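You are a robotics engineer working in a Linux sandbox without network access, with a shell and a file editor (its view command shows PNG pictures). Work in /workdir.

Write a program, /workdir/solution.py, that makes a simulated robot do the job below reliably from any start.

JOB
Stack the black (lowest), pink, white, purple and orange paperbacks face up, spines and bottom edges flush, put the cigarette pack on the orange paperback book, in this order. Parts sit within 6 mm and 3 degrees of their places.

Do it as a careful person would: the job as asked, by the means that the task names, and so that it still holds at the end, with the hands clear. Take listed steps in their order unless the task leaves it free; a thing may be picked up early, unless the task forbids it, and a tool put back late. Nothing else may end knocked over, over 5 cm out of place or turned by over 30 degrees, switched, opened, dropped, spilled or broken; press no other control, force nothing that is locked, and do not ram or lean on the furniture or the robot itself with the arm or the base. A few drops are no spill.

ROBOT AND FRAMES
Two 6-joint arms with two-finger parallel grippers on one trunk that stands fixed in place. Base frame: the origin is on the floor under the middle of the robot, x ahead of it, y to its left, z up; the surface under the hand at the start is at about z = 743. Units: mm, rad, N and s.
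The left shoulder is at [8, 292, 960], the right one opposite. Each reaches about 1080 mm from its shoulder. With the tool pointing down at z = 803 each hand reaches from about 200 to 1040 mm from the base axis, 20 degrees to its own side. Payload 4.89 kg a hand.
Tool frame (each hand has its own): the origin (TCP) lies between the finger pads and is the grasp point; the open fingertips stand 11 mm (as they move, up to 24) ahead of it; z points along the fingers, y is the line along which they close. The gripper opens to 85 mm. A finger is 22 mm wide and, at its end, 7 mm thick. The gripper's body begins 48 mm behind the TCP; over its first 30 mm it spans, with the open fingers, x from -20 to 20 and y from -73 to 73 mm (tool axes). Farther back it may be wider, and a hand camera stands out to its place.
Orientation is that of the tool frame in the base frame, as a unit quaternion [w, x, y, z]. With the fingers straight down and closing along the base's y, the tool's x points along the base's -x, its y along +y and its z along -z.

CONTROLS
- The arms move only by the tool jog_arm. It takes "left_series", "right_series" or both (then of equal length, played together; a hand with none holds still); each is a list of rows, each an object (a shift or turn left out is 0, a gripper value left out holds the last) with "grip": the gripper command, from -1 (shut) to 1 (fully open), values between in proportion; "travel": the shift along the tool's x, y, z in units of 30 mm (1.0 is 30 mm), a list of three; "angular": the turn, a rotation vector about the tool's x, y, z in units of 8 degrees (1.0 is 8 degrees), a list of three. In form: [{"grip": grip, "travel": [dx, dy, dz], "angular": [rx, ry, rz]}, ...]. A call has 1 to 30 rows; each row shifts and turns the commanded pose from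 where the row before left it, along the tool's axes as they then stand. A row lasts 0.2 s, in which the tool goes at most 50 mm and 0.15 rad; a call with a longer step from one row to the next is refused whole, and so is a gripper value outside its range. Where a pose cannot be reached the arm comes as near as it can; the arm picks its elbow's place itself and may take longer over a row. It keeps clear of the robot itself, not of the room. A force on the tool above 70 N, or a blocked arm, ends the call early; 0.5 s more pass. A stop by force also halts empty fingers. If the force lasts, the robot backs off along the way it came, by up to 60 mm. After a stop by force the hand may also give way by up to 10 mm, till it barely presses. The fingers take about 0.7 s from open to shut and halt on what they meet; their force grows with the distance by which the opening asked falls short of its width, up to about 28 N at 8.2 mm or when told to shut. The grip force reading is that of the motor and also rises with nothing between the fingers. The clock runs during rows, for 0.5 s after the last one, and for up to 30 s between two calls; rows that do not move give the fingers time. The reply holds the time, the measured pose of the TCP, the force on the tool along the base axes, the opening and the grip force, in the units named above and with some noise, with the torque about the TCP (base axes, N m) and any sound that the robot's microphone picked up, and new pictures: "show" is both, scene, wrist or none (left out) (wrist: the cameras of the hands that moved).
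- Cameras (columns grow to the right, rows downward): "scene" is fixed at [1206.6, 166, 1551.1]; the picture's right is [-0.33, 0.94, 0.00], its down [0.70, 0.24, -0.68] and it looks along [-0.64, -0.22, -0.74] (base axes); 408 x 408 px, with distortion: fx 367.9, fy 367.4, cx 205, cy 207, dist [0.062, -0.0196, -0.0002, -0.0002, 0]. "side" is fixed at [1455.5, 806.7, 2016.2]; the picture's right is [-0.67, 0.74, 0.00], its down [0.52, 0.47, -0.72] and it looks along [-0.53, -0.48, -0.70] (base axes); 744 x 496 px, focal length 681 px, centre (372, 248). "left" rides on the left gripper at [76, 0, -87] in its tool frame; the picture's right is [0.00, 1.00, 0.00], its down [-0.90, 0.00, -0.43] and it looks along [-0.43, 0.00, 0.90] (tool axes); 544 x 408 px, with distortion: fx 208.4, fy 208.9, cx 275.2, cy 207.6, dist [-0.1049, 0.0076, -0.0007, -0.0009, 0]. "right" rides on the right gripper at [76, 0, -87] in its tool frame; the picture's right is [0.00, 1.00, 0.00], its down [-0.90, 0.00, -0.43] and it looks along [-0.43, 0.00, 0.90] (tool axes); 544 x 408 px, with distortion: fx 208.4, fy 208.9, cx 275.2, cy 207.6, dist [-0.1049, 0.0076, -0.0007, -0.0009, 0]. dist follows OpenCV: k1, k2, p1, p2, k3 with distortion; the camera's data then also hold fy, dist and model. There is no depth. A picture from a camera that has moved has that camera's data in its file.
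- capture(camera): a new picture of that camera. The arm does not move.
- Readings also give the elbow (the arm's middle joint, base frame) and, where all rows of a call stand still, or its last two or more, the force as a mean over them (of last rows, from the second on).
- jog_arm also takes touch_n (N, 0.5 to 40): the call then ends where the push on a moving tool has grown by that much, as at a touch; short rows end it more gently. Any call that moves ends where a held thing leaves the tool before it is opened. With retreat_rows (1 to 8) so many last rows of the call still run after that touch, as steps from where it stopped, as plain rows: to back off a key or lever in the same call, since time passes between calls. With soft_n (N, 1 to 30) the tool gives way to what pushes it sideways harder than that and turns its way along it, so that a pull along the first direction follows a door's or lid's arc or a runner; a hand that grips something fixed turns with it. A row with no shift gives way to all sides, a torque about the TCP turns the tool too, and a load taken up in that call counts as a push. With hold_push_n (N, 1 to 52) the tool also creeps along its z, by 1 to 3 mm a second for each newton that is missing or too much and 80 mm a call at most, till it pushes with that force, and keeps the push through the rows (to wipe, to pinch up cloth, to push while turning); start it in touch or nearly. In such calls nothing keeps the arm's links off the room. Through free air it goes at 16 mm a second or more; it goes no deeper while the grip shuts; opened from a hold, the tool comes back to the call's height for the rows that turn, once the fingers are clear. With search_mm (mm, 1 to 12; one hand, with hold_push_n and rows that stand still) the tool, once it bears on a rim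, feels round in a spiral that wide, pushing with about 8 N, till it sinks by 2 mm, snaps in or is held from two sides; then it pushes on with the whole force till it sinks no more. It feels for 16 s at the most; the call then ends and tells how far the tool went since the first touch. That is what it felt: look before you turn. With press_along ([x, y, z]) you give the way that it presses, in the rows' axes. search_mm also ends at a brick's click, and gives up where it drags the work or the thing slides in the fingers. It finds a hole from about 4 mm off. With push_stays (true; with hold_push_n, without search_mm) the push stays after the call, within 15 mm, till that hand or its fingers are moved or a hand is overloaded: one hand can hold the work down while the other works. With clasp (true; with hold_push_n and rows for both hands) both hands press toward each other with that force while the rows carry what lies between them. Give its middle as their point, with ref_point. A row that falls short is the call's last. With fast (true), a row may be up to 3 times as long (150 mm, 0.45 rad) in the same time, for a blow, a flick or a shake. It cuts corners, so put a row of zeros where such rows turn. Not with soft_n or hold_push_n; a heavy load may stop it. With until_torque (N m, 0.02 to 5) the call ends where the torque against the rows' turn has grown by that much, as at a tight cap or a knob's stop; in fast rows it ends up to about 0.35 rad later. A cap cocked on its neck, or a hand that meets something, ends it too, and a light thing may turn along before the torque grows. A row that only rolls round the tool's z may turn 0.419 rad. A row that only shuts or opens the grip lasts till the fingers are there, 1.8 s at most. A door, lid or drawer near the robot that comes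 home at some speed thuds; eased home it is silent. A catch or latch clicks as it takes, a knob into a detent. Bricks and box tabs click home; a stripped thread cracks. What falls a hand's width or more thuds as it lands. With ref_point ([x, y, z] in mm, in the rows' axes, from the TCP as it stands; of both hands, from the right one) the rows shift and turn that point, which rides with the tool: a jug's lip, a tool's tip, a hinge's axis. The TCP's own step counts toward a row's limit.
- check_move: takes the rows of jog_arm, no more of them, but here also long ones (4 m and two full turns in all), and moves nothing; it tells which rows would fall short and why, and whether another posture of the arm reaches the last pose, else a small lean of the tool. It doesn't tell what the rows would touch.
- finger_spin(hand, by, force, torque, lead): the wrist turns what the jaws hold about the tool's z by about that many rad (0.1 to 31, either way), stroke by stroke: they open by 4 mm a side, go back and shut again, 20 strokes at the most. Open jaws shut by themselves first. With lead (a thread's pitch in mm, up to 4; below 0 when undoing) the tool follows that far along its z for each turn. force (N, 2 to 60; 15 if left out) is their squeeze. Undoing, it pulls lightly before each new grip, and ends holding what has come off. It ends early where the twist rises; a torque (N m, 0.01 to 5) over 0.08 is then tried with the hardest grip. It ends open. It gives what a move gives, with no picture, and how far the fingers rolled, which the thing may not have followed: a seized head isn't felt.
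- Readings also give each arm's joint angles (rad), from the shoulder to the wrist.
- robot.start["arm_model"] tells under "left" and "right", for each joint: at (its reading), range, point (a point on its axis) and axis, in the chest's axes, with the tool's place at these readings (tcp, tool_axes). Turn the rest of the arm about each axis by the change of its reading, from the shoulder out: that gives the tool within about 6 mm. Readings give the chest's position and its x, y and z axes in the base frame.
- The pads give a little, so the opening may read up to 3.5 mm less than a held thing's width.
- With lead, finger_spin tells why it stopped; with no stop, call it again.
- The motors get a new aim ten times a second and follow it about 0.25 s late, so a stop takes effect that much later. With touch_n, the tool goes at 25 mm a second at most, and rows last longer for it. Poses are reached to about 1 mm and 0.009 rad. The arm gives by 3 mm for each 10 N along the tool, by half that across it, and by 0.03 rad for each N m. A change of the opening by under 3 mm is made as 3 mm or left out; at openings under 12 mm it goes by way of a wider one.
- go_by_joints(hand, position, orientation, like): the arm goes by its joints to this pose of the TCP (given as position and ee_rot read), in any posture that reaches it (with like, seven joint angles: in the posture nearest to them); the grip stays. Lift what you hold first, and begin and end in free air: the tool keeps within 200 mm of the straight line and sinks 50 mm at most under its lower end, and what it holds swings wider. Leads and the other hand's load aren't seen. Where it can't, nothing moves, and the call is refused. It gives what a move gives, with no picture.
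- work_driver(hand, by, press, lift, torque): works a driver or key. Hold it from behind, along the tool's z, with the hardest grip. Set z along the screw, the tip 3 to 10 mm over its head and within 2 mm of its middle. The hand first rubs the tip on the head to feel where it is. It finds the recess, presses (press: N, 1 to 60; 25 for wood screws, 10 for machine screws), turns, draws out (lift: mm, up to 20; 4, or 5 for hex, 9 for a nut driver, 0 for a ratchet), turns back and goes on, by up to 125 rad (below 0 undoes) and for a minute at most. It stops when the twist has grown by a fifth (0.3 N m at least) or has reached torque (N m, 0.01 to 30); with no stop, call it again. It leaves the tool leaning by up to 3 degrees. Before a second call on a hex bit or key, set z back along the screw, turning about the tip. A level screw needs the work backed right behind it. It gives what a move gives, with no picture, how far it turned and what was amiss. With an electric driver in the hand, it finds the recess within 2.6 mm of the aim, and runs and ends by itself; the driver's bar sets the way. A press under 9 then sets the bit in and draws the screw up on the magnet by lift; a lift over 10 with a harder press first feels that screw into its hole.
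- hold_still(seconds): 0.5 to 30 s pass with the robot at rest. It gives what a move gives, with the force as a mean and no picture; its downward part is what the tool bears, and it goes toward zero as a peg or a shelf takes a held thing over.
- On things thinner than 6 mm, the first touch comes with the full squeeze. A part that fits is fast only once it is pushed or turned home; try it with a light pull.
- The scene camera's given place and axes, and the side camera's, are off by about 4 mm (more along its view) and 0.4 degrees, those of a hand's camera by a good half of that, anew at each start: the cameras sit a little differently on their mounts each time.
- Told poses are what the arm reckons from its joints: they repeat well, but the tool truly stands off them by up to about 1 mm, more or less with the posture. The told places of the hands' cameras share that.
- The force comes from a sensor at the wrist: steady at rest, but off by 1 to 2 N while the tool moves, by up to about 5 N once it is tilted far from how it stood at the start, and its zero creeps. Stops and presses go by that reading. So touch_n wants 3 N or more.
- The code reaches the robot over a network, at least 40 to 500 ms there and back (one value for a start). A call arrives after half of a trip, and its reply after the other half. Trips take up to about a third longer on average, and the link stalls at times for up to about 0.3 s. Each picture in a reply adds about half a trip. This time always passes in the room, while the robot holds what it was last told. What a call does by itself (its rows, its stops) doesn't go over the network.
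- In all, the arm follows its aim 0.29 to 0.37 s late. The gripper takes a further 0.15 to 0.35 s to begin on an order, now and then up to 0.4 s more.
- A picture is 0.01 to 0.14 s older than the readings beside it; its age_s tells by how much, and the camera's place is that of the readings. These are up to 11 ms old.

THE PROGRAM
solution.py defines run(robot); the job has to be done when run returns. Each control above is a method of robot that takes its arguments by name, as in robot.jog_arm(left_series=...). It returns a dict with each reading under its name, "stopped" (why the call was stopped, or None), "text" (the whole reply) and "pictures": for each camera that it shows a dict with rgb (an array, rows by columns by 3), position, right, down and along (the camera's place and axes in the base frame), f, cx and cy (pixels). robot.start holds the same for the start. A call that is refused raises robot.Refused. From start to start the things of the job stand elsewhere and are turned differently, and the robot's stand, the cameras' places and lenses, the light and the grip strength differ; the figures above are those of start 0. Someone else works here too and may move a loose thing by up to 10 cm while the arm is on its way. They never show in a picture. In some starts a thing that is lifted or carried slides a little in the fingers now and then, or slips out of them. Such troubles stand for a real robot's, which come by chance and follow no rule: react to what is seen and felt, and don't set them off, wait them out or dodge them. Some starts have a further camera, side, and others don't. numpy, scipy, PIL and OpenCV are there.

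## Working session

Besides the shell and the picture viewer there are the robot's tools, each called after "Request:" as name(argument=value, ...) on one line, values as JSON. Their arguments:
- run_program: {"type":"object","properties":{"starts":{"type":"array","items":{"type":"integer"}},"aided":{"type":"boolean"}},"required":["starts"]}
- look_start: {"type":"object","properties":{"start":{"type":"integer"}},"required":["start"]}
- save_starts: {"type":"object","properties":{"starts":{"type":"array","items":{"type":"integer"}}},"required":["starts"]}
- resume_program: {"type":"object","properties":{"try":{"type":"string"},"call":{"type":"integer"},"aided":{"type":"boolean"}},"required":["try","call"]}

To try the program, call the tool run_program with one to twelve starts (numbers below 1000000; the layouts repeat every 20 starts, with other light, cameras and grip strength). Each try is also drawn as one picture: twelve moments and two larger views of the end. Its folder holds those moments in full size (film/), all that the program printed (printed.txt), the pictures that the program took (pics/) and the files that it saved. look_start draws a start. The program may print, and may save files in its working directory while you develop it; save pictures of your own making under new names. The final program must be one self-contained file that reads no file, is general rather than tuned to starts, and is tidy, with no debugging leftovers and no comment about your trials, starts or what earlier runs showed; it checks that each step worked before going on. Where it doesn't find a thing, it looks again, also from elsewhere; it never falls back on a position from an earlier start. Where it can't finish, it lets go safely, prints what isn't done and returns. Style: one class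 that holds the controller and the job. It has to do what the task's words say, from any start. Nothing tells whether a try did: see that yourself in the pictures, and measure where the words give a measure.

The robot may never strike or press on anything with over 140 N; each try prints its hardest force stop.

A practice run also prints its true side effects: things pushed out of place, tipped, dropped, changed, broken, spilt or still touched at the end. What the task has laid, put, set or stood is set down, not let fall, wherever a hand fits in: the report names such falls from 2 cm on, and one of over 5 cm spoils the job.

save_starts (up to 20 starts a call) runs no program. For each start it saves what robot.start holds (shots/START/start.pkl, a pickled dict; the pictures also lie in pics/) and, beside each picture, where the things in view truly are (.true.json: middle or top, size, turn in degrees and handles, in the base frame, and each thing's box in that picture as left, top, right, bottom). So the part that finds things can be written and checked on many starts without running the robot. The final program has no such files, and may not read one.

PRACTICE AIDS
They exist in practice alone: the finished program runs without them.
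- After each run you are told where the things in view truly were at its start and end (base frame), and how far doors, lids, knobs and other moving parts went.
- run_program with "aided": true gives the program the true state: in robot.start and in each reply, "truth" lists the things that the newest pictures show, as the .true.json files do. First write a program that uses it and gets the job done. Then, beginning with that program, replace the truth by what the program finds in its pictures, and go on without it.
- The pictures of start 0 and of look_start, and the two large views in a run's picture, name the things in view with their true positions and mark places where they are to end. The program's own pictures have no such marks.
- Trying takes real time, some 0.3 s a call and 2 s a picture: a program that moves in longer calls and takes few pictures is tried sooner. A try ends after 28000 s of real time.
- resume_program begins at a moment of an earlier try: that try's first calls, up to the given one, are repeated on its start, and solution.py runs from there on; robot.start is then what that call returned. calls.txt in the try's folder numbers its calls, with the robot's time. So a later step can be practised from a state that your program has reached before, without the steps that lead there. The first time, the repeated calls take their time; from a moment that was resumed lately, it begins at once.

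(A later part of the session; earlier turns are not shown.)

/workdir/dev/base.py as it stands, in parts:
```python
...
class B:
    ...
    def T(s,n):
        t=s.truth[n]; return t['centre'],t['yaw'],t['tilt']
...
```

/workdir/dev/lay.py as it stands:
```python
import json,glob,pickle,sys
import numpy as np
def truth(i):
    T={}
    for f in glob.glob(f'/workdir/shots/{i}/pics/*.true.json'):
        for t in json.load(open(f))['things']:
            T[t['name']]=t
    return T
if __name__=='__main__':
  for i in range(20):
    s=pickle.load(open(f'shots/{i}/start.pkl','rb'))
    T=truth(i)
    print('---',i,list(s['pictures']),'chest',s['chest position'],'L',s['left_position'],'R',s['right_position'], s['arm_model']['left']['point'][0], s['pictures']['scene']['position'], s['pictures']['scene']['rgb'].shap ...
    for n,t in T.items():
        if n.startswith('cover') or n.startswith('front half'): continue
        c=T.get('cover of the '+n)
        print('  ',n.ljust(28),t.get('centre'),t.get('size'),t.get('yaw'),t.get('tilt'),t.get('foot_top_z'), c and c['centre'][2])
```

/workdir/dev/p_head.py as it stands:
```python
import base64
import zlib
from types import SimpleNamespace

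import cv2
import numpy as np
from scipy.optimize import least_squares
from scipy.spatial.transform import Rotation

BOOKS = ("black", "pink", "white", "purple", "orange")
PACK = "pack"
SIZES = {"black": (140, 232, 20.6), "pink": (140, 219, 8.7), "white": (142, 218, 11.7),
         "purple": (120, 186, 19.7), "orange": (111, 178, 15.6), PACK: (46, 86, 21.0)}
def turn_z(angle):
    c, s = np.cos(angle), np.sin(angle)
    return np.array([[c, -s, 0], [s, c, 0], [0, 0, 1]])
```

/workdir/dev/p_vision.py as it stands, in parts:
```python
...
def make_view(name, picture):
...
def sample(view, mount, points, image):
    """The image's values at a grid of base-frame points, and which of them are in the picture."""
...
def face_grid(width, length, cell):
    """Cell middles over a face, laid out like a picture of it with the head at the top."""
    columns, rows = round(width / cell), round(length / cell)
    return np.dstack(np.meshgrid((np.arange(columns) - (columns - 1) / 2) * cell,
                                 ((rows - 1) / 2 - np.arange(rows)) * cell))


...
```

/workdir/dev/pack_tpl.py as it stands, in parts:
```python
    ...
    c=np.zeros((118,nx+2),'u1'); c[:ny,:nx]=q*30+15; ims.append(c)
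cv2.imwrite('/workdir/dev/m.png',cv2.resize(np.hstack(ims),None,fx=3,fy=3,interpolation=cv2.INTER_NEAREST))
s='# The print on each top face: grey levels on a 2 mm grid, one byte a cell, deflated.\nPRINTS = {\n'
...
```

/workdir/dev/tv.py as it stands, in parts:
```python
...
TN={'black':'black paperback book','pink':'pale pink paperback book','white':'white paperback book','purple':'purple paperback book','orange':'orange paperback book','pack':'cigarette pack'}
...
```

Request:
run_program(starts=[4], aided=true)

```text
start 4: the program ran to its end; ended at 24 s after 201 calls; force stops 0; side effects: none; picture: runs/010_start4/film.png
truly, at the start (base frame, mm): black paperback book middle [595.0, -384.0, 755.0], turned 88.0 degrees; pale pink paperback book middle [550.0, -283.0, 745.0], turned 138.0 degrees; white paperback book middle [410.0, -159.0, 746.0], turned 157.0 degrees; purple paperback book middle [618.0, 16.0, 748.0], turned -5.0 degrees; orange paperback book middle [603.0, 295.0, 747.0], turned 72.0 degrees; cigarette pack middle [851.0, 2.0, 753.0], turned -158.0 degrees; cover of the black paperback book middle [595.0, -385.0, 771.0], turned to -0.0 degrees (shut 0.0, open 180.0); front half of the black paperback book middle [595.0, -385.0, 765.0], turned to -0.0 degrees (shut 0.0, open 180.0); cover of the pale pink paperback book middle [550.0, -283.0, 751.0], turned to -0.0 degrees (shut 0.0, open 180.0); front half of the pale pink paperback book middle [550.0, -283.0, 749.0], turned to -0.0 degrees (shut 0.0, open 180.0); cover of the purple paperback book middle [618.0, 16.0, 762.0], turned to -0.0 degrees (shut 0.0, open 180.0); front half of the purple paperback book middle [618.0, 16.0, 757.0], turned to -0.0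 degrees (shut 0.0, open 180.0); cover of the orange paperback book middle [603.0, 295.0, 758.0], turned to -0.0 degrees (shut 0.0, open 180.0); front half of the orange paperback book middle [603.0, 295.0, 754.0], turned to -0.0 degrees (shut 0.0, open 180.0); cover of the white paperback book middle [410.0, -159.0, 754.0], turned to -0.0 degrees (shut 0.0, open 180.0); front half of the white paperback book middle [410.0, -159.0, 751.0], turned to -0.0 degrees (shut 0.0, open 180.0)
truly, at the end (base frame, mm): black paperback book middle [595.0, -384.0, 755.0], turned 88.0 degrees; pale pink paperback book middle [550.0, -283.0, 745.0], turned 138.0 degrees; white paperback book middle [410.0, -159.0, 746.0], turned 157.0 degrees; purple paperback book middle [618.0, 16.0, 748.0], turned -5.0 degrees; orange paperback book middle [603.0, 295.0, 747.0], turned 72.0 degrees; cigarette pack middle [851.0, 2.0, 753.0], turned -158.0 degrees; cover of the orange paperback book middle [603.0, 295.0, 758.0], turned to -0.0 degrees (shut 0.0, open 180.0); front half of the orange paperback book middle [603.0, 295.0, 754.0], turned to -0.0 degrees (shut 0.0, open 180.0); cover of the purple paperback book middle [618.0, 16.0, 762.0], turned to -0.0 degrees (shut 0.0, open 180.0); cover of the pale pink paperback book middle [550.0, -283.0, 751.0], turned to -0.0 degrees (shut 0.0, open 180.0); front half of the purple paperback book middle [618.0, 16.0, 757.0], turned to -0.0 degrees (shut 0.0, open 180.0); front half of the pale pink paperback book middle [550.0, -283.0, 749.0], turned to -0.0 degrees (shut 0.0, open 180.0); cover of the white paperback book middle [410.0, -159.0, 754.0], turned to -0.0 degrees (shut 0.0, open 180.0); front half of the white paperback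 book middle [410.0, -159.0, 751.0], turned to -0.0 degrees (shut 0.0, open 180.0); cover of the black paperback book middle [595.0, -385.0, 771.0], turned to -0.0 degrees (shut 0.0, open 180.0); front half of the black paperback book middle [595.0, -385.0, 765.0], turned to -0.0 degrees (shut 0.0, open 180.0)
truly, parts that move: cover of the black paperback book turns from 0 (shut) to 180 (open) degrees: -0 at the start, -0 to -0 on the way, -0 at the end; front half of the black paperback book turns from 0 (shut) to 180 (open) degrees: -0 at the start, -0 to -0 on the way, -0 at the end; cover of the pale pink paperback book turns from 0 (shut) to 180 (open) degrees: -0 at the start, -0 to -0 on the way, -0 at the end; front half of the pale pink paperback book turns from 0 (shut) to 180 (open) degrees: -0 at the start, -0 to -0 on the way, -0 at the end; cover of the purple paperback book turns from 0 (shut) to 180 (open) degrees: -0 at the start, -0 to -0 on the way, -0 at the end; front half of the purple paperback book turns from 0 (shut) to 180 (open) degrees: -0 at the start, -0 to -0 on the way, -0 at the end; cover of the orange paperback book turns from 0 (shut) to 180 (open) degrees: -0 at the start, -0 to -0 on the way, -0 at the end; front half of the orange paperback book turns from 0 (shut) to 180 (open) degrees: -0 at the start, -0 to -0 on the way, -0 at the end
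 t=3.2  l p[619.5 161.4 861.8] F[0.2 0.2 0.2] w85.2 | r p[ 619.9 -160.9  861.3] F[-0.2 -0.4  0. ] w85.2
every row is in reach
```

```bash
cd /workdir && python3 - <<'E'
import pickle,re
O=pickle.load(open('runs/010_start4/lim.pkl','rb'))
seen=set()
for o in O:
    k=re.sub(r'[\d.]+','#',o[4])[:160]
    if k not in seen and len(seen)<5: seen.add(k); print(o[:4],o[4][:500])
R={}
for x,y,d,sg,t in O:
    m=re.findall(r'rows? (\d+)',t)
    R[x,y,d,sg]=(4*(min(map(int,m))-1) if m else 108)
for d in (52,66,88,112):
    print('d',d)
    for x in (400,500,600,700,800):
        print(x,'   '.join('%4d..%3d'%(-R[x,y,d,-1],R[x,y,d,1]) for y in (-300,-150,0,150,300)))
E
```

```text
(400, -300, 52, 1) left hand would fall short: row 14, 15 (row 14: the arm would meet the other arm; short by 5.0 mm and 0.087 rad; another posture of the arm reaches the last pose)
right hand would fall short: row 14, 15, 23, 24, 25, 26, 27 (row 14: the arm would meet the other arm; short by 4.0 mm and 0.07 rad; another posture of the arm reaches the last pose)
(400, -300, 52, -1) every row is in reach
(400, -300, 88, 1) right hand would fall short: row 23, 24, 25, 26, 27 (row 23: joint 6 at its end (1 is at the shoulder); short by 7.0 mm and 0.105 rad; another posture of the arm reaches the last pose)
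(400, -300, 88, -1) right hand would fall short: row 12, 13, 14, 15, 16, 17, 18, 19, 20, 21, 22, 23, 24, 25, 26, 27 (row 12: the arm would meet the robot's body; short by 5.0 mm and 0.052 rad; another posture of the arm reaches the last pose)
(400, -300, 112, -1) right hand would fall short: row 10, 11, 12, 13, 14, 15, 16, 17, 18, 19, 20, 21, 22, 23, 24, 25, 26, 27 (row 10: the arm would meet the robot's body; short by 10.0 mm and 0.087 rad; no clear posture reaches the last pose from here; it does with the tool turned by [-0.262, 0.07, -0.017] rad about the base axes)
d 52
400 -108.. 52   -108.. 76   -108..108    -76..108    -52..108
500 -108.. 52    -96..108    -88.. 88   -108.. 96    -52..108
600  -76.. 56    -92.. 68    -84.. 84    -68.. 92    -56.. 76
700  -20.. 88    -92..100   -108..108    -68.. 92    -88.. 20
800    0..  0    -32..100    -80.. 80   -100.. 32      0..  0
d 66
400 -108.. 60   -108.. 84   -108..108    -84..108    -60..108
500 -108.. 88   -108..108   -108.. 96   -108..108    -60..108
600  -72.. 60   -100.. 76   -108.. 92    -76..100    -60.. 72
700  -24.. 64    -96..100   -108..108   -100.. 96    -64.. 24
800    0..  0    -32.. 76    -84.. 84    -76.. 32      0..  0
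d 88
400  -44.. 88   -108..108   -108..108   -108..108    -88.. 44
500 -108.. 88   -108..104   -108..108   -104..108    -88..108
600  -68.. 88   -108..104   -108..108   -104..108    -88.. 68
700  -28.. 88    -84..100   -108..108   -100.. 80    -88.. 28
800    0..  0    -32..100    -76.. 76   -100.. 32      0..  0
d 112
400  -36.. 88   -108..108   -108..108   -108..108    -88.. 36
500  -96.. 88   -108..104   -108..108   -104..108    -88.. 96
600  -64.. 88   -108..104   -108..108   -104..108    -88.. 64
700  -32.. 88    -72..100   -108..108   -100.. 72    -88.. 32
800    0..  0    -32..100    -64.. 64   -100.. 32      0..  0
```

```bash
cd /workdir && cat > dev/tt.py <<'E'
exec(open('/workdir/dev/tv.py').read().split("if __name__")[0])
sys.path.insert(0,'/workdir/dev')
from lay import truth
TABLE_Z=743; RIM=(312,345)
def find_table(cameras):
    cell=4.0
    grid=face_grid(1500,1700,cell)+[700,0]
    points=np.dstack([grid,np.full(grid.shape[:2],TABLE_Z)])
    total=np.zeros(grid.shape[:2],np.float32)
    for view,mount in cameras:
        rgb,inside=sample(view,mount,points,view.rgb)
        red=np.clip((rgb[...,0]-rgb[...,1])/(np.maximum(rgb.sum(axis=2),0)+30),0,0.15)
        total=np.maximum(total,red*inside) if 0 else total+red*inside
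    radius=np.linalg.norm(face_grid(764,764,cell),axis=2)
    band=(radius>RIM[0]+3)&(radius<RIM[1]-3); beside=(abs(radius-RIM[0]+15)<12)|(abs(radius-RIM[1]-15)<12)
    score=cv2.filter2D(total,-1,(band/band.sum()-beside/beside.sum()).astype(np.float32),borderType=cv2.BORDER_CONSTANT)
    at=np.unravel_index(np.argmax(score),score.shape)
    other=score[np.linalg.norm(grid-grid[at],axis=2)>50].max()
    return grid[at],score[at],other
L={}
for i in range(20):
    s=pickle.load(open(f'/workdir/shots/{i}/start.pkl','rb')); T=truth(i)
    c,sc,o=find_table([(make_view(k,p),Z) for k,p in s['pictures'].items() if k!='side'])
    sp={}
    for n in SIZES:
        t=T[TN[n]]; y=np.radians(t['yaw']); cc=np.array(t['centre'][:2])+(6*np.array([-np.sin(y),np.cos(y)]) if n=='pack' else 0); sp[n]=np.array([*cc,y])
    L[i]=(c,sp); print(i,c,'%.3f %.3f'%(sc,o),' '.join('%s%s'%(n[:2],(sp[n][:2]-c).round().astype(int)) for n in sp))
pickle.dump(L,open('/workdir/dev/layouts.pkl','wb'))
E
python3 dev/tt.py
```

```text
{'black': 62, 'pink': 63, 'white': 39, 'purple': 66, 'orange': 27, 'pack': 13}
0 [ 632. -204.] 0.297 0.028 bl[  -5 -229] pi[ -69 -139] wh[-184   11] pu[-27 238] or[ -3 421] pa[244  83]
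1 [588. -56.] 0.172 0.021 bl[ -10 -227] pi[ -82 -143] wh[-177   14] pu[-66 265] or[-63 447] pa[171  39]
2 [684. -48.] 0.259 0.025 bl[  45 -194] pi[ -32 -115] wh[-221  -15] pu[-33 224] or[-104  461] pa[183 106]
3 [628.  -8.] 0.249 0.028 bl[ -10 -236] pi[ -60 -137] wh[-199    1] pu[-63 219] or[-47 405] pa[221  62]
4 [ 636. -156.] 0.274 0.026 bl[ -41 -228] pi[ -86 -127] wh[-226   -3] pu[-18 172] or[-33 451] pa[217 152]
5 [688. -56.] 0.260 0.027 bl[   3 -237] pi[ -50 -140] wh[-211   11] pu[-68 264] or[-29 448] pa[140  73]
6 [784.  -8.] 0.261 0.026 bl[ -31 -219] pi[ -83 -121] wh[-180   19] pu[-82 229] or[ 26 441] pa[184 142]
7 [680.  -8.] 0.278 0.036 bl[ -23 -229] pi[ -59 -124] wh[-220   -1] pu[-58 212] or[ -7 424] pa[161  51]
8 [ 636. -108.] 0.301 0.030 bl[  31 -178] pi[ -58 -111] wh[-226   -1] pu[-80 229] or[-68 451] pa[224 146]
9 [ 736. -160.] 0.299 0.030 bl[  47 -205] pi[ -27 -122] wh[-224   11] pu[-93 236] or[-81 479] pa[136 208]
10 [ 632. -104.] 0.213 0.023 bl[ -26 -239] pi[ -72 -139] wh[-217   -6] pu[-11 181] or[-117  466] pa[167  85]
11 [ 636. -156.] 0.283 0.031 bl[  28 -211] pi[ -38 -122] wh[-226   -2] pu[  1 187] or[-115  469] pa[239  77]
12 [ 632. -156.] 0.239 0.028 bl[  25 -200] pi[ -60 -130] wh[-220   -2] pu[-52 231] or[-103  471] pa[205  80]
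13 [ 784. -104.] 0.266 0.026 bl[  40 -218] pi[ -28 -130] wh[-221   14] pu[-10 183] or[-30 452] pa[167 162]
14 [ 688. -156.] 0.330 0.033 bl[  -8 -233] pi[ -75 -144] wh[-200   -3] pu[ 24 208] or[-40 449] pa[184 163]
15 [736. -56.] 0.254 0.024 bl[  40 -211] pi[ -29 -124] wh[-215    9] pu[ 13 230] or[-61 421] pa[177  93]
16 [ 584. -156.] 0.205 0.025 bl[   6 -211] pi[ -44 -112] wh[-196   20] pu[-93 269] or[-93 464] pa[206  43]
17 [ 640. -108.] 0.240 0.025 bl[ -47 -207] pi[-106 -113] wh[-226   10] pu[-78 237] or[ -6 418] pa[142 193]
18 [636. -52.] 0.248 0.026 bl[  32 -230] pi[ -38 -143] wh[-226   -7] pu[-48 212] or[  8 446] pa[136 240]
19 [588.  -8.] 0.230 0.026 bl[  -5 -232] pi[ -65 -139] wh[-197   10] pu[-68 242] or[  6 451] pa[149 113]
```

```bash
cd /workdir && cat > dev/p_head.py <<'E'
"""Stacks five paperbacks flush in a given order and lays a cigarette pack on top.

The books are wider than a gripper opens, so both hands clasp a book between their open fingers. A thing that
lies on another, or out of reach, is first slid along the table under the fingertips. All things are found by
their print, and every step is planned anew from what the cameras show.
"""
import base64
import zlib
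from itertools import combinations
from types import SimpleNamespace

import cv2
import numpy as np
from scipy.optimize import least_squares
from scipy.sparse import coo_matrix
from scipy.sparse.csgraph import dijkstra
from scipy.spatial import ConvexHull
from scipy.spatial.transform import Rotation

# Lengths are in mm, angles in rad and forces in N. Levels and tip heights count from the table top.
BOOKS = ("black", "pink", "white", "purple", "orange")
PACK = "pack"
SIZES = {"black": (140, 232, 20.6), "pink": (140, 219, 8.7), "white": (142, 218, 11.7),
         "purple": (120, 186, 19.7), "orange": (111, 178, 15.6), PACK: (46, 86, 21.0)}
TABLE_Z = 743.0
RIM = (312, 345)  # inner and outer radius of the round table's wooden rim
BASES = {"left": np.array([60.0, 420.0]), "right": np.array([60.0, -420.0])}
REACH = (330, 900)  # of an upright tool, from its arm's base
LEANING_REACH = 1000
TOOL_LENGTH = 242
FINGER = 22  # width of a finger
FINGER_GAP = 6  # between the fingers and a book's edge as they go down
PACK_GRASP = -4  # along the pack from its middle, which keeps the fingers off the lid
PACK_OPENING = 64
QUARTER = np.pi / 2


def wrap(angle):
    return (angle + np.pi) % (2 * np.pi) - np.pi


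def unit(angle):
    return np.stack([np.cos(angle), np.sin(angle)], axis=-1)


def turn_z(angle):
    c, s = np.cos(angle), np.sin(angle)
    return np.array([[c, -s, 0], [s, c, 0], [0, 0, 1]])


E
cat > dev/p_plan.py <<'E'


# ---------------------------------------------------------------- planning
# A spot is [x, y, yaw] and a box is a spot with two half sizes; both may come as arrays of many.
# A layout maps names to things (spot, level, top, leaning, fixed). A cost of 1 is about one handling.


def shifted(spots, along, across=0.0):
    """Spots moved along their own x and y."""
    yaw = spots[..., 2]
    return np.concatenate([spots[..., :2] + along * unit(yaw) + across * unit(yaw + QUARTER), spots[..., 2:3]], -1)


def boxes(spots, half_x, half_y):
    return np.concatenate([spots, np.broadcast_to([half_x, half_y], spots.shape[:-1] + (2,))], -1)


def outline(name, spots, margin=0.0):
    return boxes(spots, SIZES[name][0] / 2 + margin, SIZES[name][1] / 2 + margin)


def corners(name, spots):
    width, length, _ = SIZES[name]
    return np.stack([shifted(spots, i * width / 2, j * length / 2)[..., :2] for i in (-1, 1) for j in (-1, 1)])


def gap(first, second):
    """How far boxes lie apart; negative where they overlap."""
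    between, turn = second[..., :2] - first[..., :2], second[..., 2] - first[..., 2]
    c, s, gaps = abs(np.cos(turn)), abs(np.sin(turn)), []
    for a, b in ((first, second), (second, first)):
        gaps.append(abs(np.sum(between * unit(a[..., 2]), -1)) - a[..., 3] - b[..., 3] * c - b[..., 4] * s)
        gaps.append(abs(np.sum(between * unit(a[..., 2] + QUARTER), -1)) - a[..., 4] - b[..., 3] * s - b[..., 4] * c)
    return np.max(gaps, axis=0)


def room(box, others, height=0.0):
    """The gap between boxes and the nearest of the things that rise above a height."""
    least = np.full(box.shape[:-1], 1e3)
    for name, thing in others.items():
        if thing.top > height:
            least = np.minimum(least, gap(box, outline(name, thing.spot)))
    return least


def without(layout, *names):
    return {name: thing for name, thing in layout.items() if name not in names}


def depth_inside(area, points):
    """How far points lie inside a convex area that is given by its half planes."""
    return -np.max(points @ area[:, :2].T + area[:, 2], axis=-1)


def strain(margin, ample):
    """The cost of a small margin; infinite where none is left."""
    return np.where(margin < 0, np.inf, 0.4 * np.clip(1 - margin / ample, 0, 1) ** 2)


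def flush(name, spots, below=BOOKS[0]):
    """Where a thing belongs in a stack, given the spot of a book in that stack."""
    book = BOOKS[-1] if name == PACK else name
    goal = shifted(spots, (SIZES[book][0] - SIZES[below][0]) / 2, (SIZES[book][1] - SIZES[below][1]) / 2)
    return shifted(goal, 0, 3) if name == PACK else goal


def stack_level(name):
    return sum(SIZES[book][2] for book in BOOKS[:(BOOKS + (PACK,)).index(name)])


def reach_costs(hand, points):
    distance = np.linalg.norm(points[..., :2] - BASES[hand], axis=-1)
    return strain(np.minimum(distance - REACH[0], REACH[1] - distance), 60)


def clasp_costs(name, spots, level, others):
    """The cost of clasping a book at spots, for each of the four sides that the left hand may take."""
    costs = []
    for side in range(4):
        half, heading = SIZES[name][side % 2] / 2, spots[..., 2] + side * QUARTER
        limit = 80 if side % 2 else 74 - 0.09 * abs(spots[..., 1])  # degrees askew at which the arms near each other
        cost = strain(limit - np.degrees(abs(wrap(heading - QUARTER))), 50)
        for hand, outward in (("left", 0), ("right", np.pi)):
            frame = spots + [0, 0, side * QUARTER + outward]
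            middle = shifted(frame, half + (FINGER + FINGER_GAP) / 2)
            free = room(boxes(middle, 26, 76), others, level + 30)
            for across in (-49, 49):
                finger = boxes(shifted(middle, 0, across), (FINGER + FINGER_GAP) / 2, 8)
                free = np.minimum(free, room(finger, others, level + 0.2))
            cost = cost + reach_costs(hand, middle) + strain(free - 4, 15)
        costs.append(cost)
    return np.stack(costs, -1)


def pinch_costs(spots, level, others):
    """The cost of pinching the pack at spots, for each hand."""
    middle = shifted(spots, 0, PACK_GRASP)
    free = np.minimum(room(boxes(middle, PACK_OPENING / 2 + 14, FINGER / 2), others, level + 0.2),
                      room(boxes(middle, 76, 26), others, level + 30))
    return np.stack([reach_costs(hand, middle) + strain(free - 4, 15) for hand in BASES], -1)


def site_costs(spots, layout, area):
    """What the rest of the job would cost with the lowest book at spots."""
    lowest = BOOKS[0]
    others = without(layout, lowest)
    costs = strain(depth_inside(area, corners(lowest, spots)).min(axis=0), 15)
    costs = costs + strain(room(outline(lowest, spots), others) - 8, 25)
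    for name in BOOKS[1:] + (PACK,):
        alive = np.isfinite(costs)
        sites, level, thing = spots[alive], stack_level(name), others.pop(name, None)
        around = {**others, lowest: SimpleNamespace(spot=sites, top=level)}
        if name == PACK:
            costs[alive] += np.minimum(pinch_costs(thing.spot, 0, around).min(-1), 1.2) if thing else 0
            continue
        put = clasp_costs(name, flush(name, sites), level, others)
        cost = put.min(-1) + 2.4
        if thing:
            take = clasp_costs(name, thing.spot, 0, around)
            usable = abs(wrap(thing.spot[2] + np.arange(4) * QUARTER - QUARTER)) < np.radians(60)
            cost = np.min([cost, (take + put).min(-1), take.min(-1) + put.min(-1) + 1.2,
                           put[:, usable].min(-1) + 1.3], axis=0)
        costs[alive] += cost
    return costs


def free_spots(name, others, area):
    """A grid of spots where a book fits on the table and both hands may get at it."""
    grid = np.meshgrid(np.arange(380, 840, 20), np.arange(-400, 401, 20), np.radians(np.arange(0, 360, 15)))
    spots = np.stack(grid, -1).reshape(-1, 3)
    spots = spots[depth_inside(area, spots[:, :2]) > 90]
    return spots[room(outline(name, spots), others) > 10]


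def drag_field(name, layout, area):
    """Where a thing can be slid: the spots, the cost to get there, and a function for the way to one of them."""
    start, others, cell, span = layout[name].spot, without(layout, name), 10, 60
    steps = np.arange(-span, span + 1) * cell
    spots = start + np.stack(np.meshgrid(steps, steps, [0], indexing="ij"), -1).reshape(-1, 3)
    origin = len(spots) // 2
    depth = depth_inside(area, spots[:, :2])
    allowed = depth > min(90, depth[origin] - 1)
    allowed &= np.min([np.linalg.norm(spots[:, :2] - base, axis=1) for base in BASES.values()], 0) < LEANING_REACH
    for other, thing in others.items():
        gaps = gap(outline(name, spots), outline(other, thing.spot))
        allowed &= gaps > min(20 if thing.fixed else 8, gaps[origin] - 1)
    allowed[origin] = True
    cells = np.flatnonzero(allowed[:-len(steps) - 1])
    links = [(cells[allowed[cells + i * len(steps) + j]], i * len(steps) + j, np.hypot(i, j) * cell)
             for i, j in ((0, 1), (1, -1), (1, 0), (1, 1))]
    graph = coo_matrix((np.concatenate([np.full(len(ends), length) for ends, _, length in links]),
                        (np.concatenate([ends for ends, _, _ in links]),
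                         np.concatenate([ends + step for ends, step, _ in links]))), shape=(len(spots),) * 2)
    lengths, parents = dijkstra(graph, directed=False, indices=origin, return_predecessors=True)
    goals = np.flatnonzero(np.isfinite(lengths) & (lengths > 15) & (room(outline(name, spots), others) > 8))

    def way_to(goal):
        """The way's spots, and the farthest of them that one straight slide reaches."""
        way = [goals[goal]]
        while way[0] != origin:
            way.insert(0, parents[way[0]])
        straight = spots[way[1]]
        for end in spots[way[2:24]]:
            line = np.rint(np.linspace(0, end[:2] - start[:2], 40) / cell).astype(int) + span
            if allowed[line @ [len(steps), 1]].all():
                straight = end
        return spots[way], straight

    return spots[goals], 1 + lengths[goals] / 300, way_to


def route(name, layout, area, costs_from):
    """The cheapest way, by a slide or a carry or both, to a spot from which costs_from(spots, level) is low.

    Gives the cost, the first step (None to stay) and the boxes that the way needs free.
    """
    thing, others = layout[name], without(layout, name)
    plans = [(np.inf, None, [])]
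    put_costs, put_spots = np.full(4, np.inf), np.zeros((4, 3))
    places = free_spots(name, others, area) if name != PACK else []
    if len(places):
        costs = clasp_costs(name, places, 0, others)
        usable = np.isfinite(costs).any(axis=1)
        places, costs = places[usable], costs[usable]
    if len(places):
        costs += (1.2 + costs_from(places, 0) + np.linalg.norm(places[:, :2] - thing.spot[:2], axis=1) / 1500)[:, None]
        put_costs, put_spots = costs.min(axis=0), places[costs.argmin(axis=0)]
    if not thing.leaning:
        plans.append((costs_from(thing.spot[None], thing.level)[0], None, [outline(name, thing.spot, 35)]))
        if name != PACK:
            costs = clasp_costs(name, thing.spot, thing.level, others) + put_costs
            side = np.argmin(costs)
            plans.append((costs[side], ("carry", side, put_spots[side]),
                          [outline(name, spot, 35) for spot in (thing.spot, put_spots[side])]))
    if thing.leaning or thing.level == 0:
        ends, drag_costs, way_to = drag_field(name, layout, area)
        if len(ends):
            onward = clasp_costs(name, ends, 0, others) + put_costs if name != PACK else np.full((len(ends), 4), np.inf)
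            costs = np.column_stack([onward, costs_from(ends, 0)]) + drag_costs[:, None]
            end, side = np.unravel_index(np.argmin(costs), costs.shape)
            way, straight = way_to(end)
            stops = [ends[end], *put_spots[side:side + 1]]
            plans.append((costs[end, side], ("drag", straight),
                          [*outline(name, way, 5), *(outline(name, spot, 35) for spot in stops)]))
    return min(plans, key=lambda plan: plan[0])


def goal_route(name, layout, area, goal):
    """The route of a thing to its place in the stack; the lowest book's is to a good site for the stack."""
    others, level = without(layout, name), stack_level(name)
    if name == BOOKS[0]:
        return route(name, layout, area, lambda spots, lying: site_costs(spots, layout, area) + (lying and np.inf))
    put = pinch_costs(goal, level, others) if name == PACK else clasp_costs(name, goal, level, others)

    def grips(spots, lying):
        return (pinch_costs(spots, lying, others) if name == PACK else clasp_costs(name, spots, lying, others)) + put

    cost, step, needed = route(name, layout, area, lambda spots, lying: grips(spots, lying).min(-1))
    if step is None:
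        step = ("stack", np.argmin(grips(layout[name].spot, layout[name].level)), goal)
    return cost, step, needed + [outline(name, goal, 35)]


def things_on(name, layout):
    thing = layout[name]
    return [other for other, upper in without(layout, name).items()
            if upper.level > thing.level + 1 and gap(outline(name, thing.spot), outline(other, upper.spot)) < -2]


def park_route(name, layout, area, needed):
    """The route that takes a thing to the table, clear of the needed boxes."""
    def costs_from(spots, lying):
        free = np.min([gap(outline(name, spots), box) for box in needed], axis=0)
        return strain(free - 8, 20) + strain(room(outline(name, spots), without(layout, name)) - 8, 30) + (lying and np.inf)

    return route(name, layout, area, costs_from)


def next_step(name, layout, area, goal):
    """The thing to handle next and the step to take with it, so that the named thing gets to its place."""
    for upper in sorted(things_on(name, layout), key=lambda other: -layout[other].level):
        cost, step, _ = park_route(upper, layout, area, [outline(name, layout[name].spot, 30)])
        return (upper, step) if np.isfinite(cost) else None
    cost, step, _ = goal_route(name, layout, area, goal)
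    if np.isfinite(cost):
        return name, step
    loose = [other for other, thing in without(layout, name).items() if not thing.fixed]
    for count in (1, 2):
        options = []
        for blockers in combinations(loose, count):
            cost, _, needed = goal_route(name, without(layout, *blockers), area, goal)
            for blocker in blockers if np.isfinite(cost) else ():
                uppers = things_on(blocker, layout)
                mover, keep_free = (uppers[0], [outline(blocker, layout[blocker].spot, 30)]) if uppers else (blocker, needed)
                parking, step, _ = park_route(mover, layout, area, keep_free)
                if step is not None:
                    options.append((cost + parking + 1.2 * len(uppers), mover, step))
        if options and np.isfinite(min(option[0] for option in options)):
            return min(options, key=lambda option: option[0])[1:]
    return None
E
cat > dev/tp.py <<'E'
import sys,pickle,time
for f in ('p_head.py','p_plan.py'): exec(open('/workdir/dev/'+f).read())
np.set_printoptions(precision=0,suppress=True,linewidth=200)
L=pickle.load(open('/workdir/dev/layouts.pkl','rb'))
def sim(i,seed=0,verbose=False):
    rng=np.random.default_rng(seed); C,sp=L[i]; sp={n:s.copy() for n,s in sp.items()}
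    if seed:
        d=np.r_[rng.uniform(-25,25,2),0]; C=C+d[:2]; sp={n:s+d for n,s in sp.items()}
        for n in ('purple','orange','pack','white'):
            for _ in range(20):
                s=sp[n]+[*rng.uniform(-40,40,2),rng.uniform(-3.14,3.14) if n!='white' else rng.uniform(-.2,.2)]
                if min(gap(outline(n,s),outline(m,sp[m])) for m in sp if m!=n)>5 and (n in('purple','orange') or np.linalg.norm(s[:2]-C)<255): sp[n]=s; break
    pts=np.vstack([C+RIM[1]*unit(np.radians(np.arange(0,360,10)))]+[corners(n,sp[n]) for n in ('purple','orange')])
    area=ConvexHull(pts).equations
    stack=[]; log=[]; t0=time.time(); tmax=0
    for it in range(25):
        if len(stack)==6: break
        lay={}
        for n in sp:
            lean=n=='black' and n not in stack and gap(outline(n,sp[n]),outline('pink',sp['pink']))<0
            lv=stack_level(n) if n in stack else (7 if lean else 0)
            lay[n]=SimpleNamespace(spot=sp[n],level=lv,top=lv+SIZES[n][2],leaning=lean,fixed=n in stack)
        n=(BOOKS+(PACK,))[len(stack)]
        t1=time.time(); r=next_step(n,lay,area,flush(n,sp['black'])); tmax=max(tmax,time.time()-t1)
        if r is None: log.append('FAIL '+n); break
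        m,st=r
        if st is None: stack.append(m); log.append('site%s'%np.r_[sp[m][:2],np.degrees(sp[m][2])].round().astype(int)); continue
        if st[0]=='drag':
            d=(st[1]-sp[m])*rng.uniform(.88,1); sp[m]=sp[m]+d+[0,0,rng.normal(0,.02)]; log.append('%s:drag%s'%(m[:2],d[:2].round().astype(int)))
        else:
            a=lambda s:np.degrees(wrap(s[2]+st[1]*QUARTER-QUARTER))
            log.append('%s:%s%d'%(m[:2],st[0][0].upper(),st[1])+('(%d>%d)'%(a(sp[m]),a(st[2])) if m!=PACK else '')); sp[m]=st[2]+[*rng.normal(0,.7,2),0]
            if st[0]=='stack': stack.append(m)
    ok=len(stack)==6
    if verbose or not ok: print(i,seed,'OK' if ok else 'FAIL',len(log)-1,'%.0fs/%.0fs'%(time.time()-t0,tmax),' '.join(log),flush=True)
    return ok,len(log)-1
if __name__=='__main__':
    seed=int(sys.argv[1]); ids=list(map(int,sys.argv[2:])) or range(20)
    R=[sim(i,seed,True if seed==0 or sys.argv[2:] else False) for i in ids]; print(sum(r[0] for r in R),np.mean([r[1] for r in R]))
E
python3 dev/tp.py 0
```

```text
0 0 FAIL 13 27s/8s bl:drag[19 19] bl:drag[18 18] bl:drag[20 20] bl:drag[19 19] bl:drag[19 19] bl:drag[10 10] bl:drag[10 10] bl:drag[ 0 87] bl:drag[-30  30] bl:drag[-37  82] site[ 675 -120   99] pu:drag[-35  27] pa:drag[  10 -125] FAIL pink
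1 0 FAIL 8 10s/4s bl:drag[163  86] bl:C0(13>29) site[ 740 -200  120] pu:drag[-78  20] pi:C3(-26>-60) pi:S0(29>29) wh:C3(-19>-45) wh:S0(45>29) FAIL purple
2 0 OK 10 10s/3s bl:drag[191 163] pi:C3(-22>75) bl:drag[-108  -29] bl:C0(18>45) site[701 -59 135] pi:S3(75>-45) wh:S3(-14>-45) pu:S0(-12>45) or:drag[-48 -68] or:S3(35>-45) pa:S0
3 0 OK 10 6s/1s bl:drag[38 10] bl:drag[142 142] bl:drag[20 20] site[817 -73  91] pi:S0(50>1) wh:S0(60>1) pu:S0(0>1) or:drag[-69 -69] or:S0(35>1) pa:drag[-98  30] pa:S1
4 0 FAIL 8 8s/5s bl:drag[10  0] bl:drag[71 71] bl:drag[29 29] bl:drag[ 86 114] bl:C0(0>-14) bl:drag[ 10 -20] bl:C1(75>29) site[ 778 -220   30] FAIL pink
5 0 OK 13 8s/2s pa:drag[-19 172] bl:drag[9 0] bl:drag[29 29] bl:drag[29 29] bl:drag[28 28] bl:drag[20 20] bl:drag[  0 197] site[806   9  93] pi:S0(53>2) wh:S0(62>2) pu:S0(-14>2) or:drag[-62 -62] or:S0(-5>2) pa:S0
6 0 OK 14 12s/2s bl:drag[220  67] pi:drag[27 27] pi:drag[29 29] pi:drag[ 67 124] bl:drag[-217  -28] bl:C0(0>-14) site[ 680 -220   75] pi:drag[-20 -69] pi:S0(53>-14) wh:S0(63>-14) pu:S0(0>-14) or:drag[ -97 -124] or:S1(-4>75) pa:drag[-143 -143] pa:S1
7 0 FAIL 24 12s/2s pa:drag[-19 163] bl:drag[27  9] bl:drag[20 10] bl:drag[19 10] bl:drag[19  9] bl:drag[20 10] bl:drag[20 10] bl:drag[19 19] bl:drag[10 10] bl:drag[9 9] bl:drag[9 9] bl:drag[10 10] bl:drag[10 10] bl:drag[10 10] bl:drag[10 10] bl:drag[10 10] bl:drag[9 9] bl:drag[ 0 47] bl:drag[-56  56] site[829  28  84] pi:S0(42>-6) wh:S0(67>-6) pu:S0(4>-6) or:drag[-102 -102] or:C3(34>-60)
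8 0 OK 13 6s/1s bl:drag[143 153] bl:C0(26>-45) site[740 -60  45] pi:C3(-13>-45) pi:S0(45>-45) wh:C3(-22>-60) wh:S0(29>-45) pu:S0(-3>-45) or:C3(0>-60) or:S0(29>-45) pa:drag[-18  18] pa:drag[-44  44] pa:drag[-48  38] pa:S0
9 0 FAIL 17 19s/6s pa:drag[-48  67] bl:drag[18 18] bl:drag[10 10] bl:drag[10 10] bl:drag[9 9] bl:drag[10 10] bl:drag[10 10] bl:drag[10 10] bl:drag[10 10] bl:drag[9 9] bl:drag[9 9] bl:drag[10 10] bl:drag[10 10] bl:drag[-20 120] bl:drag[-58  58] site[828 -65 106] pu:C0(12>-14) FAIL pink
10 0 FAIL 11 10s/3s pa:drag[-38 134] bl:drag[9 0] bl:drag[78 78] bl:drag[19 19] bl:drag[ 85 142] bl:C0(-1>29) site[ 800 -100  120] pi:S0(47>29) wh:S0(63>29) pu:C1(-6>45) pu:S0(-45>29) FAIL orange
11 0 OK 13 11s/2s bl:drag[210 153] pa:drag[-88 124] bl:drag[-39  78] bl:C0(10>29) site[ 821 -119  120] pi:C3(-29>-45) pi:S0(45>29) wh:drag[ 0 88] wh:S0(66>29) pu:C3(36>-45) pu:S0(45>29) or:C1(29>59) or:S0(-30>29) pa:S1
12 0 OK 10 8s/3s pa:drag[-220    0] bl:drag[106 168] bl:drag[20 39] bl:C0(24>60) site[781 -59 150] pi:S3(-16>-29) wh:S3(-14>-29) pu:S0(-12>60) or:C1(-17>59) or:S0(-30>60) pa:S1
13 0 FAIL 24 33s/7s wh:C3(-31>0) bl:drag[18 18] bl:drag[10 10] bl:drag[10 10] pu:drag[19 47] bl:drag[10 10] bl:drag[10 10] bl:drag[10 10] bl:drag[10 10] bl:drag[9 9] pa:drag[ 0 35] bl:drag[10 10] bl:drag[10 10] bl:drag[10 10] bl:drag[-10  87] bl:drag[48 87] pi:drag[ 63 -63] bl:drag[-198  -38] bl:drag[-47  -9] bl:drag[-79   0] bl:C3(-75>44) site[ 599 -179  225] pa:drag[-19  19] pa:drag[-9 19] wh:C3(0>-14)
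14 0 FAIL 17 19s/6s pa:drag[-29  48] bl:drag[18 18] bl:drag[10 10] bl:drag[10 10] bl:drag[9 9] bl:drag[10 10] bl:drag[10 10] bl:drag[10 10] bl:drag[10 10] bl:drag[9 9] bl:drag[9 9] bl:drag[10 10] bl:drag[ 10 153] bl:drag[10  0] bl:drag[-19  10] site[ 793 -114  102] pu:drag[-19  48] FAIL pink
15 0 OK 12 15s/9s bl:drag[201 172] pi:C3(-27>44) bl:drag[-156  -20] bl:C0(12>60) site[761 -79 150] pi:S3(44>-29) wh:S3(-24>-29) pu:C2(2>-29) pu:S3(60>-29) or:drag[-10 -39] or:S3(-8>-29) pa:drag[-53  71] pa:S0
16 0 FAIL 9 8s/2s pa:drag[-86 191] bl:drag[62 62] bl:drag[39 39] bl:drag[ 57 162] site[ 748 -104   92] pi:drag[-9  0] pi:S0(48>1) wh:S0(49>1) pu:S0(-17>1) FAIL orange
17 0 FAIL 13 8s/2s bl:drag[29 29] bl:drag[18 18] bl:drag[20 20] bl:drag[19 19] bl:drag[19 19] bl:drag[10 10] bl:drag[ 79 128] site[785 -74  96] pi:C3(-34>-45) pi:S0(45>5) wh:C3(-21>-60) wh:S0(29>5) pu:S0(4>5) FAIL orange
18 0 OK 21 10s/1s bl:drag[19 19] bl:drag[9 9] bl:drag[10 10] bl:drag[10 10] bl:drag[9 9] bl:drag[10 10] bl:drag[10 10] bl:drag[10 10] bl:drag[10 10] bl:drag[9 9] bl:drag[9 9] bl:drag[10 10] bl:drag[ 10 172] site[801  13 105] pi:C3(-26>-60) pi:S0(29>14) wh:S0(67>14) pu:S0(-9>14) or:drag[-38 -38] or:C1(-66>59) or:S0(-30>14) pa:S0
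19 0 OK 7 4s/1s bl:drag[182 172] site[765 -68  97] pi:S0(57>6) wh:S0(73>6) pu:S0(12>6) or:drag[-66 -66] or:S0(-20>6) pa:S1
10 13.35
```

```bash
cd /workdir && python3 - <<'E'
s=open('dev/p_plan.py').read()
old=s[s.index('def drag_field'):s.index('def route(')]
new='''def drag_field(name, layout, area):
    """Where a thing can be slid: the spots, the cost to get there, and a function for the way to one of them."""
    start, others, cell, span = layout[name].spot, without(layout, name), 10, 60
    steps = np.arange(-span, span + 1) * cell
    spots = start + np.stack(np.meshgrid(steps, steps, [0], indexing="ij"), -1).reshape(-1, 3)
    origin = len(spots) // 2
    depth = depth_inside(area, spots[:, :2])
    spare = depth - min(85, depth[origin] - 4)
    nearest = np.min([np.linalg.norm(spots[:, :2] - base, axis=1) for base in BASES.values()], axis=0)
    spare = np.minimum(spare, LEANING_REACH - nearest)
    for other, thing in others.items():
        gaps = gap(outline(name, spots), outline(other, thing.spot))
        least = gaps[origin] - 30 if gaps[origin] < -5 else min(18 if thing.fixed else 8, gaps[origin] - 1)
        spare = np.minimum(spare, gaps - least)
    allowed, toll = spare >= 0, 1 + np.clip(1 - spare / 20, 0, 1)
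    allowed[origin] = True
    cells, links = np.flatnonzero(allowed[:-len(steps) - 1]), []
    for i, j in ((0, 1), (1, -1), (1, 0), (1, 1)):
        tails = cells[allowed[cells + i * len(steps) + j]]
        links.append([np.hypot(i, j) * cell * toll[tails], tails, tails + i * len(steps) + j])
    weights, tails, heads = np.hstack(links)
    graph = coo_matrix((weights, (tails.astype(int), heads.astype(int))), shape=(len(spots),) * 2)
    lengths, parents = dijkstra(graph, directed=False, indices=origin, return_predecessors=True)
    goals = np.flatnonzero(np.isfinite(lengths) & (lengths > 25) & (room(outline(name, spots), others) > 8))

    def way_to(goal):
        """The way's spots, and the farthest of them that one straight slide reaches."""
        way = [goals[goal]]
        while way[0] != origin:
            way.insert(0, parents[way[0]])
        straight = spots[way[1]]
        for end in spots[way[2:22]]:
            line = np.rint(np.linspace(0, end[:2] - start[:2], 40) / cell).astype(int) + span
            if spare[line @ [len(steps), 1]].min() > -3:
                straight = end
        return spots[way], straight

    return spots[goals], 1 + lengths[goals] / 300, way_to


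'''
open('dev/p_plan.py','w').write(s.replace(old,new))
t=open('dev/tp.py').read()
t=t.replace("    ok=len(stack)==6\n","    ok=len(stack)==6\n    if not ok: pickle.dump((n,lay,area),open(f'/tmp/fail_{i}_{seed}.pkl','wb'))\n")
t+='''
def draw(lay,area,size=1):
    im=np.full((1000,700,3),255,'u1'); P=lambda p:np.int32(np.stack([p[...,0]-350+0*p[...,0],550-p[...,1]],-1))
    X,Y=np.meshgrid(np.arange(700)+350,550-np.arange(1000)); G=np.dstack([X,Y]).astype(float)
    im[depth_inside(area,G)>0]=225
    for b in BASES.values(): cv2.circle(im,tuple(map(int,P(b))),900,(0,150,0),1)
    col=dict(black=(0,0,0),pink=(200,150,255),white=(200,200,0),purple=(160,0,120),orange=(0,120,255),pack=(0,120,0))
    for n,t in lay.items():
        c=corners(n,t.spot)[[0,1,3,2]]; cv2.polylines(im,[P(c)],True,col[n],2); cv2.line(im,tuple(map(int,P(c[0]))),tuple(map(int,P(c[1]))),col[n],5)
    return im
'''
open('dev/tp.py','w').write(t)
E
rm -f /tmp/fail_*; python3 dev/tp.py 0
```

```text
0 0 FAIL 6 15s/5s bl:drag[ 57 172] bl:drag[ 18 106] bl:drag[-29  39] site[ 673 -116   99] pu:drag[-57  29] pa:drag[   9 -113] FAIL pink
1 0 FAIL 7 5s/2s bl:drag[163  86] bl:drag[9 9] site[ 749 -188  104] pi:C3(-26>-60) pi:S0(29>13) wh:C3(-19>-45) wh:S0(45>13) FAIL purple
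2 0 OK 14 12s/3s bl:drag[201 163] pa:drag[-177  -27] pa:drag[-68  10] bl:drag[-57  48] bl:C0(18>-30) site[820  -1  60] pi:C3(-22>-45) pi:S0(45>-30) wh:C3(-14>-45) wh:S0(45>-30) pu:S0(-12>-30) or:drag[-35 -71] or:C3(37>-60) or:S0(29>-30) pa:S1
3 0 OK 10 5s/1s bl:drag[191 163] bl:drag[ 9 -9] bl:C0(0>45) site[ 800 -160  135] pi:S0(50>45) wh:S0(60>45) pu:S0(0>45) or:drag[-49 -79] or:S0(35>45) pa:drag[-79   0] pa:S1
4 0 OK 12 5s/1s bl:drag[191 201] bl:drag[ 9 18] bl:C0(-2>-14) site[ 780 -160   75] pi:C3(-42>-45) pi:S0(45>-14) wh:drag[ 0 88] wh:S0(67>-14) pu:drag[-19  10] pu:S1(-5>75) or:C0(-18>-30) or:S1(59>75) pa:S1
5 0 OK 9 6s/2s pa:drag[-19 172] bl:drag[ 71 150] bl:drag[ 39 156] site[801  14  94] pi:S0(53>3) wh:S0(62>3) pu:S0(-14>3) or:drag[-69 -69] or:S0(-7>3) pa:S0
6 0 OK 14 14s/5s bl:drag[201  67] pi:drag[27 27] wh:drag[-68  39] pi:C3(-37>60) bl:drag[-142  151] site[812  -9  90] pi:C3(60>-45) pi:S0(45>0) wh:S0(63>0) pu:S0(0>0) or:drag[-110 -156] or:C1(-4>45) or:S0(-45>0) pa:drag[-95  19] pa:S0
7 0 OK 10 7s/2s pa:drag[-10 163] bl:drag[ 97 133] bl:drag[ 68 137] site[823  33  83] pi:S0(42>-7) wh:S0(67>-7) pu:S0(4>-7) or:drag[ -98 -108] or:C3(34>-60) or:S0(29>-7) pa:S0
8 0 OK 11 4s/1s bl:drag[143 153] bl:C0(26>-45) site[740 -60  45] pi:C3(-13>-45) pi:S0(45>-45) wh:C3(-22>-60) wh:S0(29>-45) pu:S0(-3>-45) or:C3(0>-60) or:S0(29>-45) pa:drag[-9 18] pa:S0
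9 0 FAIL 5 12s/5s pa:drag[-48  67] bl:drag[ 44 186] bl:drag[  0 117] site[827 -62 106] pu:C0(12>-14) FAIL pink
10 0 FAIL 8 7s/2s pa:drag[-38 143] bl:drag[177 186] bl:drag[ 29 108] site[812 -50  89] pi:S0(47>-1) wh:S0(63>-1) pu:C1(-6>45) pu:S0(-45>-1) FAIL orange
11 0 OK 9 6s/2s pu:C3(36>30) bl:drag[ 44 142] bl:drag[-49 186] site[659 -40 101] pi:S3(-29>-79) wh:S3(-22>-79) pu:S3(30>-79) or:C1(29>59) or:S0(-30>10) pa:S1
12 0 OK 10 7s/3s pa:drag[-201    0] bl:drag[124 177] bl:drag[10 29] bl:C0(24>60) site[801 -59 150] pi:S3(-16>-29) wh:S3(-14>-29) pu:S0(-12>60) or:C1(-17>59) or:S0(-30>60) pa:S1
13 0 OK 14 13s/7s wh:C3(-31>0) bl:drag[-142    0] bl:drag[-137  176] bl:C3(-77>-29) site[ 601 -159  150] pu:drag[ 9 85] pi:drag[ 68 108] pi:S0(62>60) wh:S3(0>-29) pu:drag[  0 -30] pu:S3(-4>-29) or:drag[-124 -168] or:S3(79>-29) pa:drag[-95  38] pa:S0
14 0 FAIL 6 14s/6s pa:drag[-19  48] bl:drag[ 62 186] bl:drag[59 78] bl:drag[-10  10] site[ 791 -115  103] pu:drag[-9 47] FAIL pink
15 0 OK 12 14s/8s bl:drag[201 172] pi:C3(-27>44) bl:drag[-166  -20] bl:C0(12>60) site[761 -79 150] pi:S3(44>-29) wh:S3(-24>-29) pu:C2(2>-29) pu:S3(60>-29) or:drag[-20 -59] or:S3(-8>-29) pa:drag[-53  71] pa:S0
16 0 FAIL 8 7s/2s pa:drag[-86 191] bl:drag[ 80 150] bl:drag[ 78 117] site[748 -99  91] pi:C3(-39>-45) pi:S0(45>0) wh:S0(49>0) pu:S0(-17>0) FAIL orange
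17 0 FAIL 8 5s/1s bl:drag[143 201] bl:drag[44 44] site[781 -70  96] pi:C3(-34>-45) pi:S0(45>5) wh:C3(-21>-60) wh:S0(29>5) pu:S0(4>5) FAIL orange
18 0 OK 10 6s/1s bl:drag[ 57 201] bl:drag[62 88] site[787   7 103] pi:C3(-26>-45) pi:S0(45>12) wh:S0(67>12) pu:S0(-9>12) or:drag[-29 -49] or:C1(-67>59) or:S0(-30>12) pa:S0
19 0 OK 7 4s/1s bl:drag[182 172] site[765 -68  97] pi:S0(57>6) wh:S0(73>6) pu:S0(12>6) or:drag[-66 -66] or:S0(-20>6) pa:S1
13 9.5
```

```bash
cd /workdir && cat > dev/df.py <<'E'
import glob,sys
src=open('/workdir/dev/tp.py').read()
exec(src.split("if __name__")[0]); exec(src[src.index('def draw'):])
ims=[]
for f in sorted(glob.glob('/tmp/fail_*.pkl'))[:8]:
    n,lay,area=pickle.load(open(f,'rb')); im=draw(lay,area); cv2.putText(im,f[10:-4]+' '+n,(10,40),0,1.2,(0,0,255),2); ims.append(cv2.resize(im,None,fx=.5,fy=.5,interpolation=cv2.INTER_AREA))
    o=without(lay,n); g=flush(n,lay['black'].spot)
    np.set_printoptions(precision=2)
    if n!='pack': print(f,n,'take',clasp_costs(n,lay[n].spot,0,o),'put',clasp_costs(n,g,stack_level(n),o))
while len(ims)%4: ims.append(ims[0]*0)
cv2.imwrite('/workdir/dev/m.png',np.vstack([np.hstack(ims[i:i+4]) for i in range(0,len(ims),4)]))
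E
python3 dev/df.py
```

```text
/tmp/fail_0_0.pkl pink take [inf inf inf inf] put [ 0. inf inf inf]
/tmp/fail_10_0.pkl orange take [ inf  inf 0.02  inf] put [0.22  inf  inf  inf]
/tmp/fail_14_0.pkl pink take [inf inf inf inf] put [0.01  inf  inf  inf]
/tmp/fail_16_0.pkl orange take [ inf  inf 0.01  inf] put [0.02  inf  inf  inf]
/tmp/fail_17_0.pkl orange take [ inf  inf 0.13  inf] put [0.04  inf  inf  inf]
/tmp/fail_1_0.pkl purple take [inf inf  0. inf] put [0.2 inf inf inf]
/tmp/fail_9_0.pkl pink take [inf inf inf inf] put [0.01  inf  inf  inf]
```

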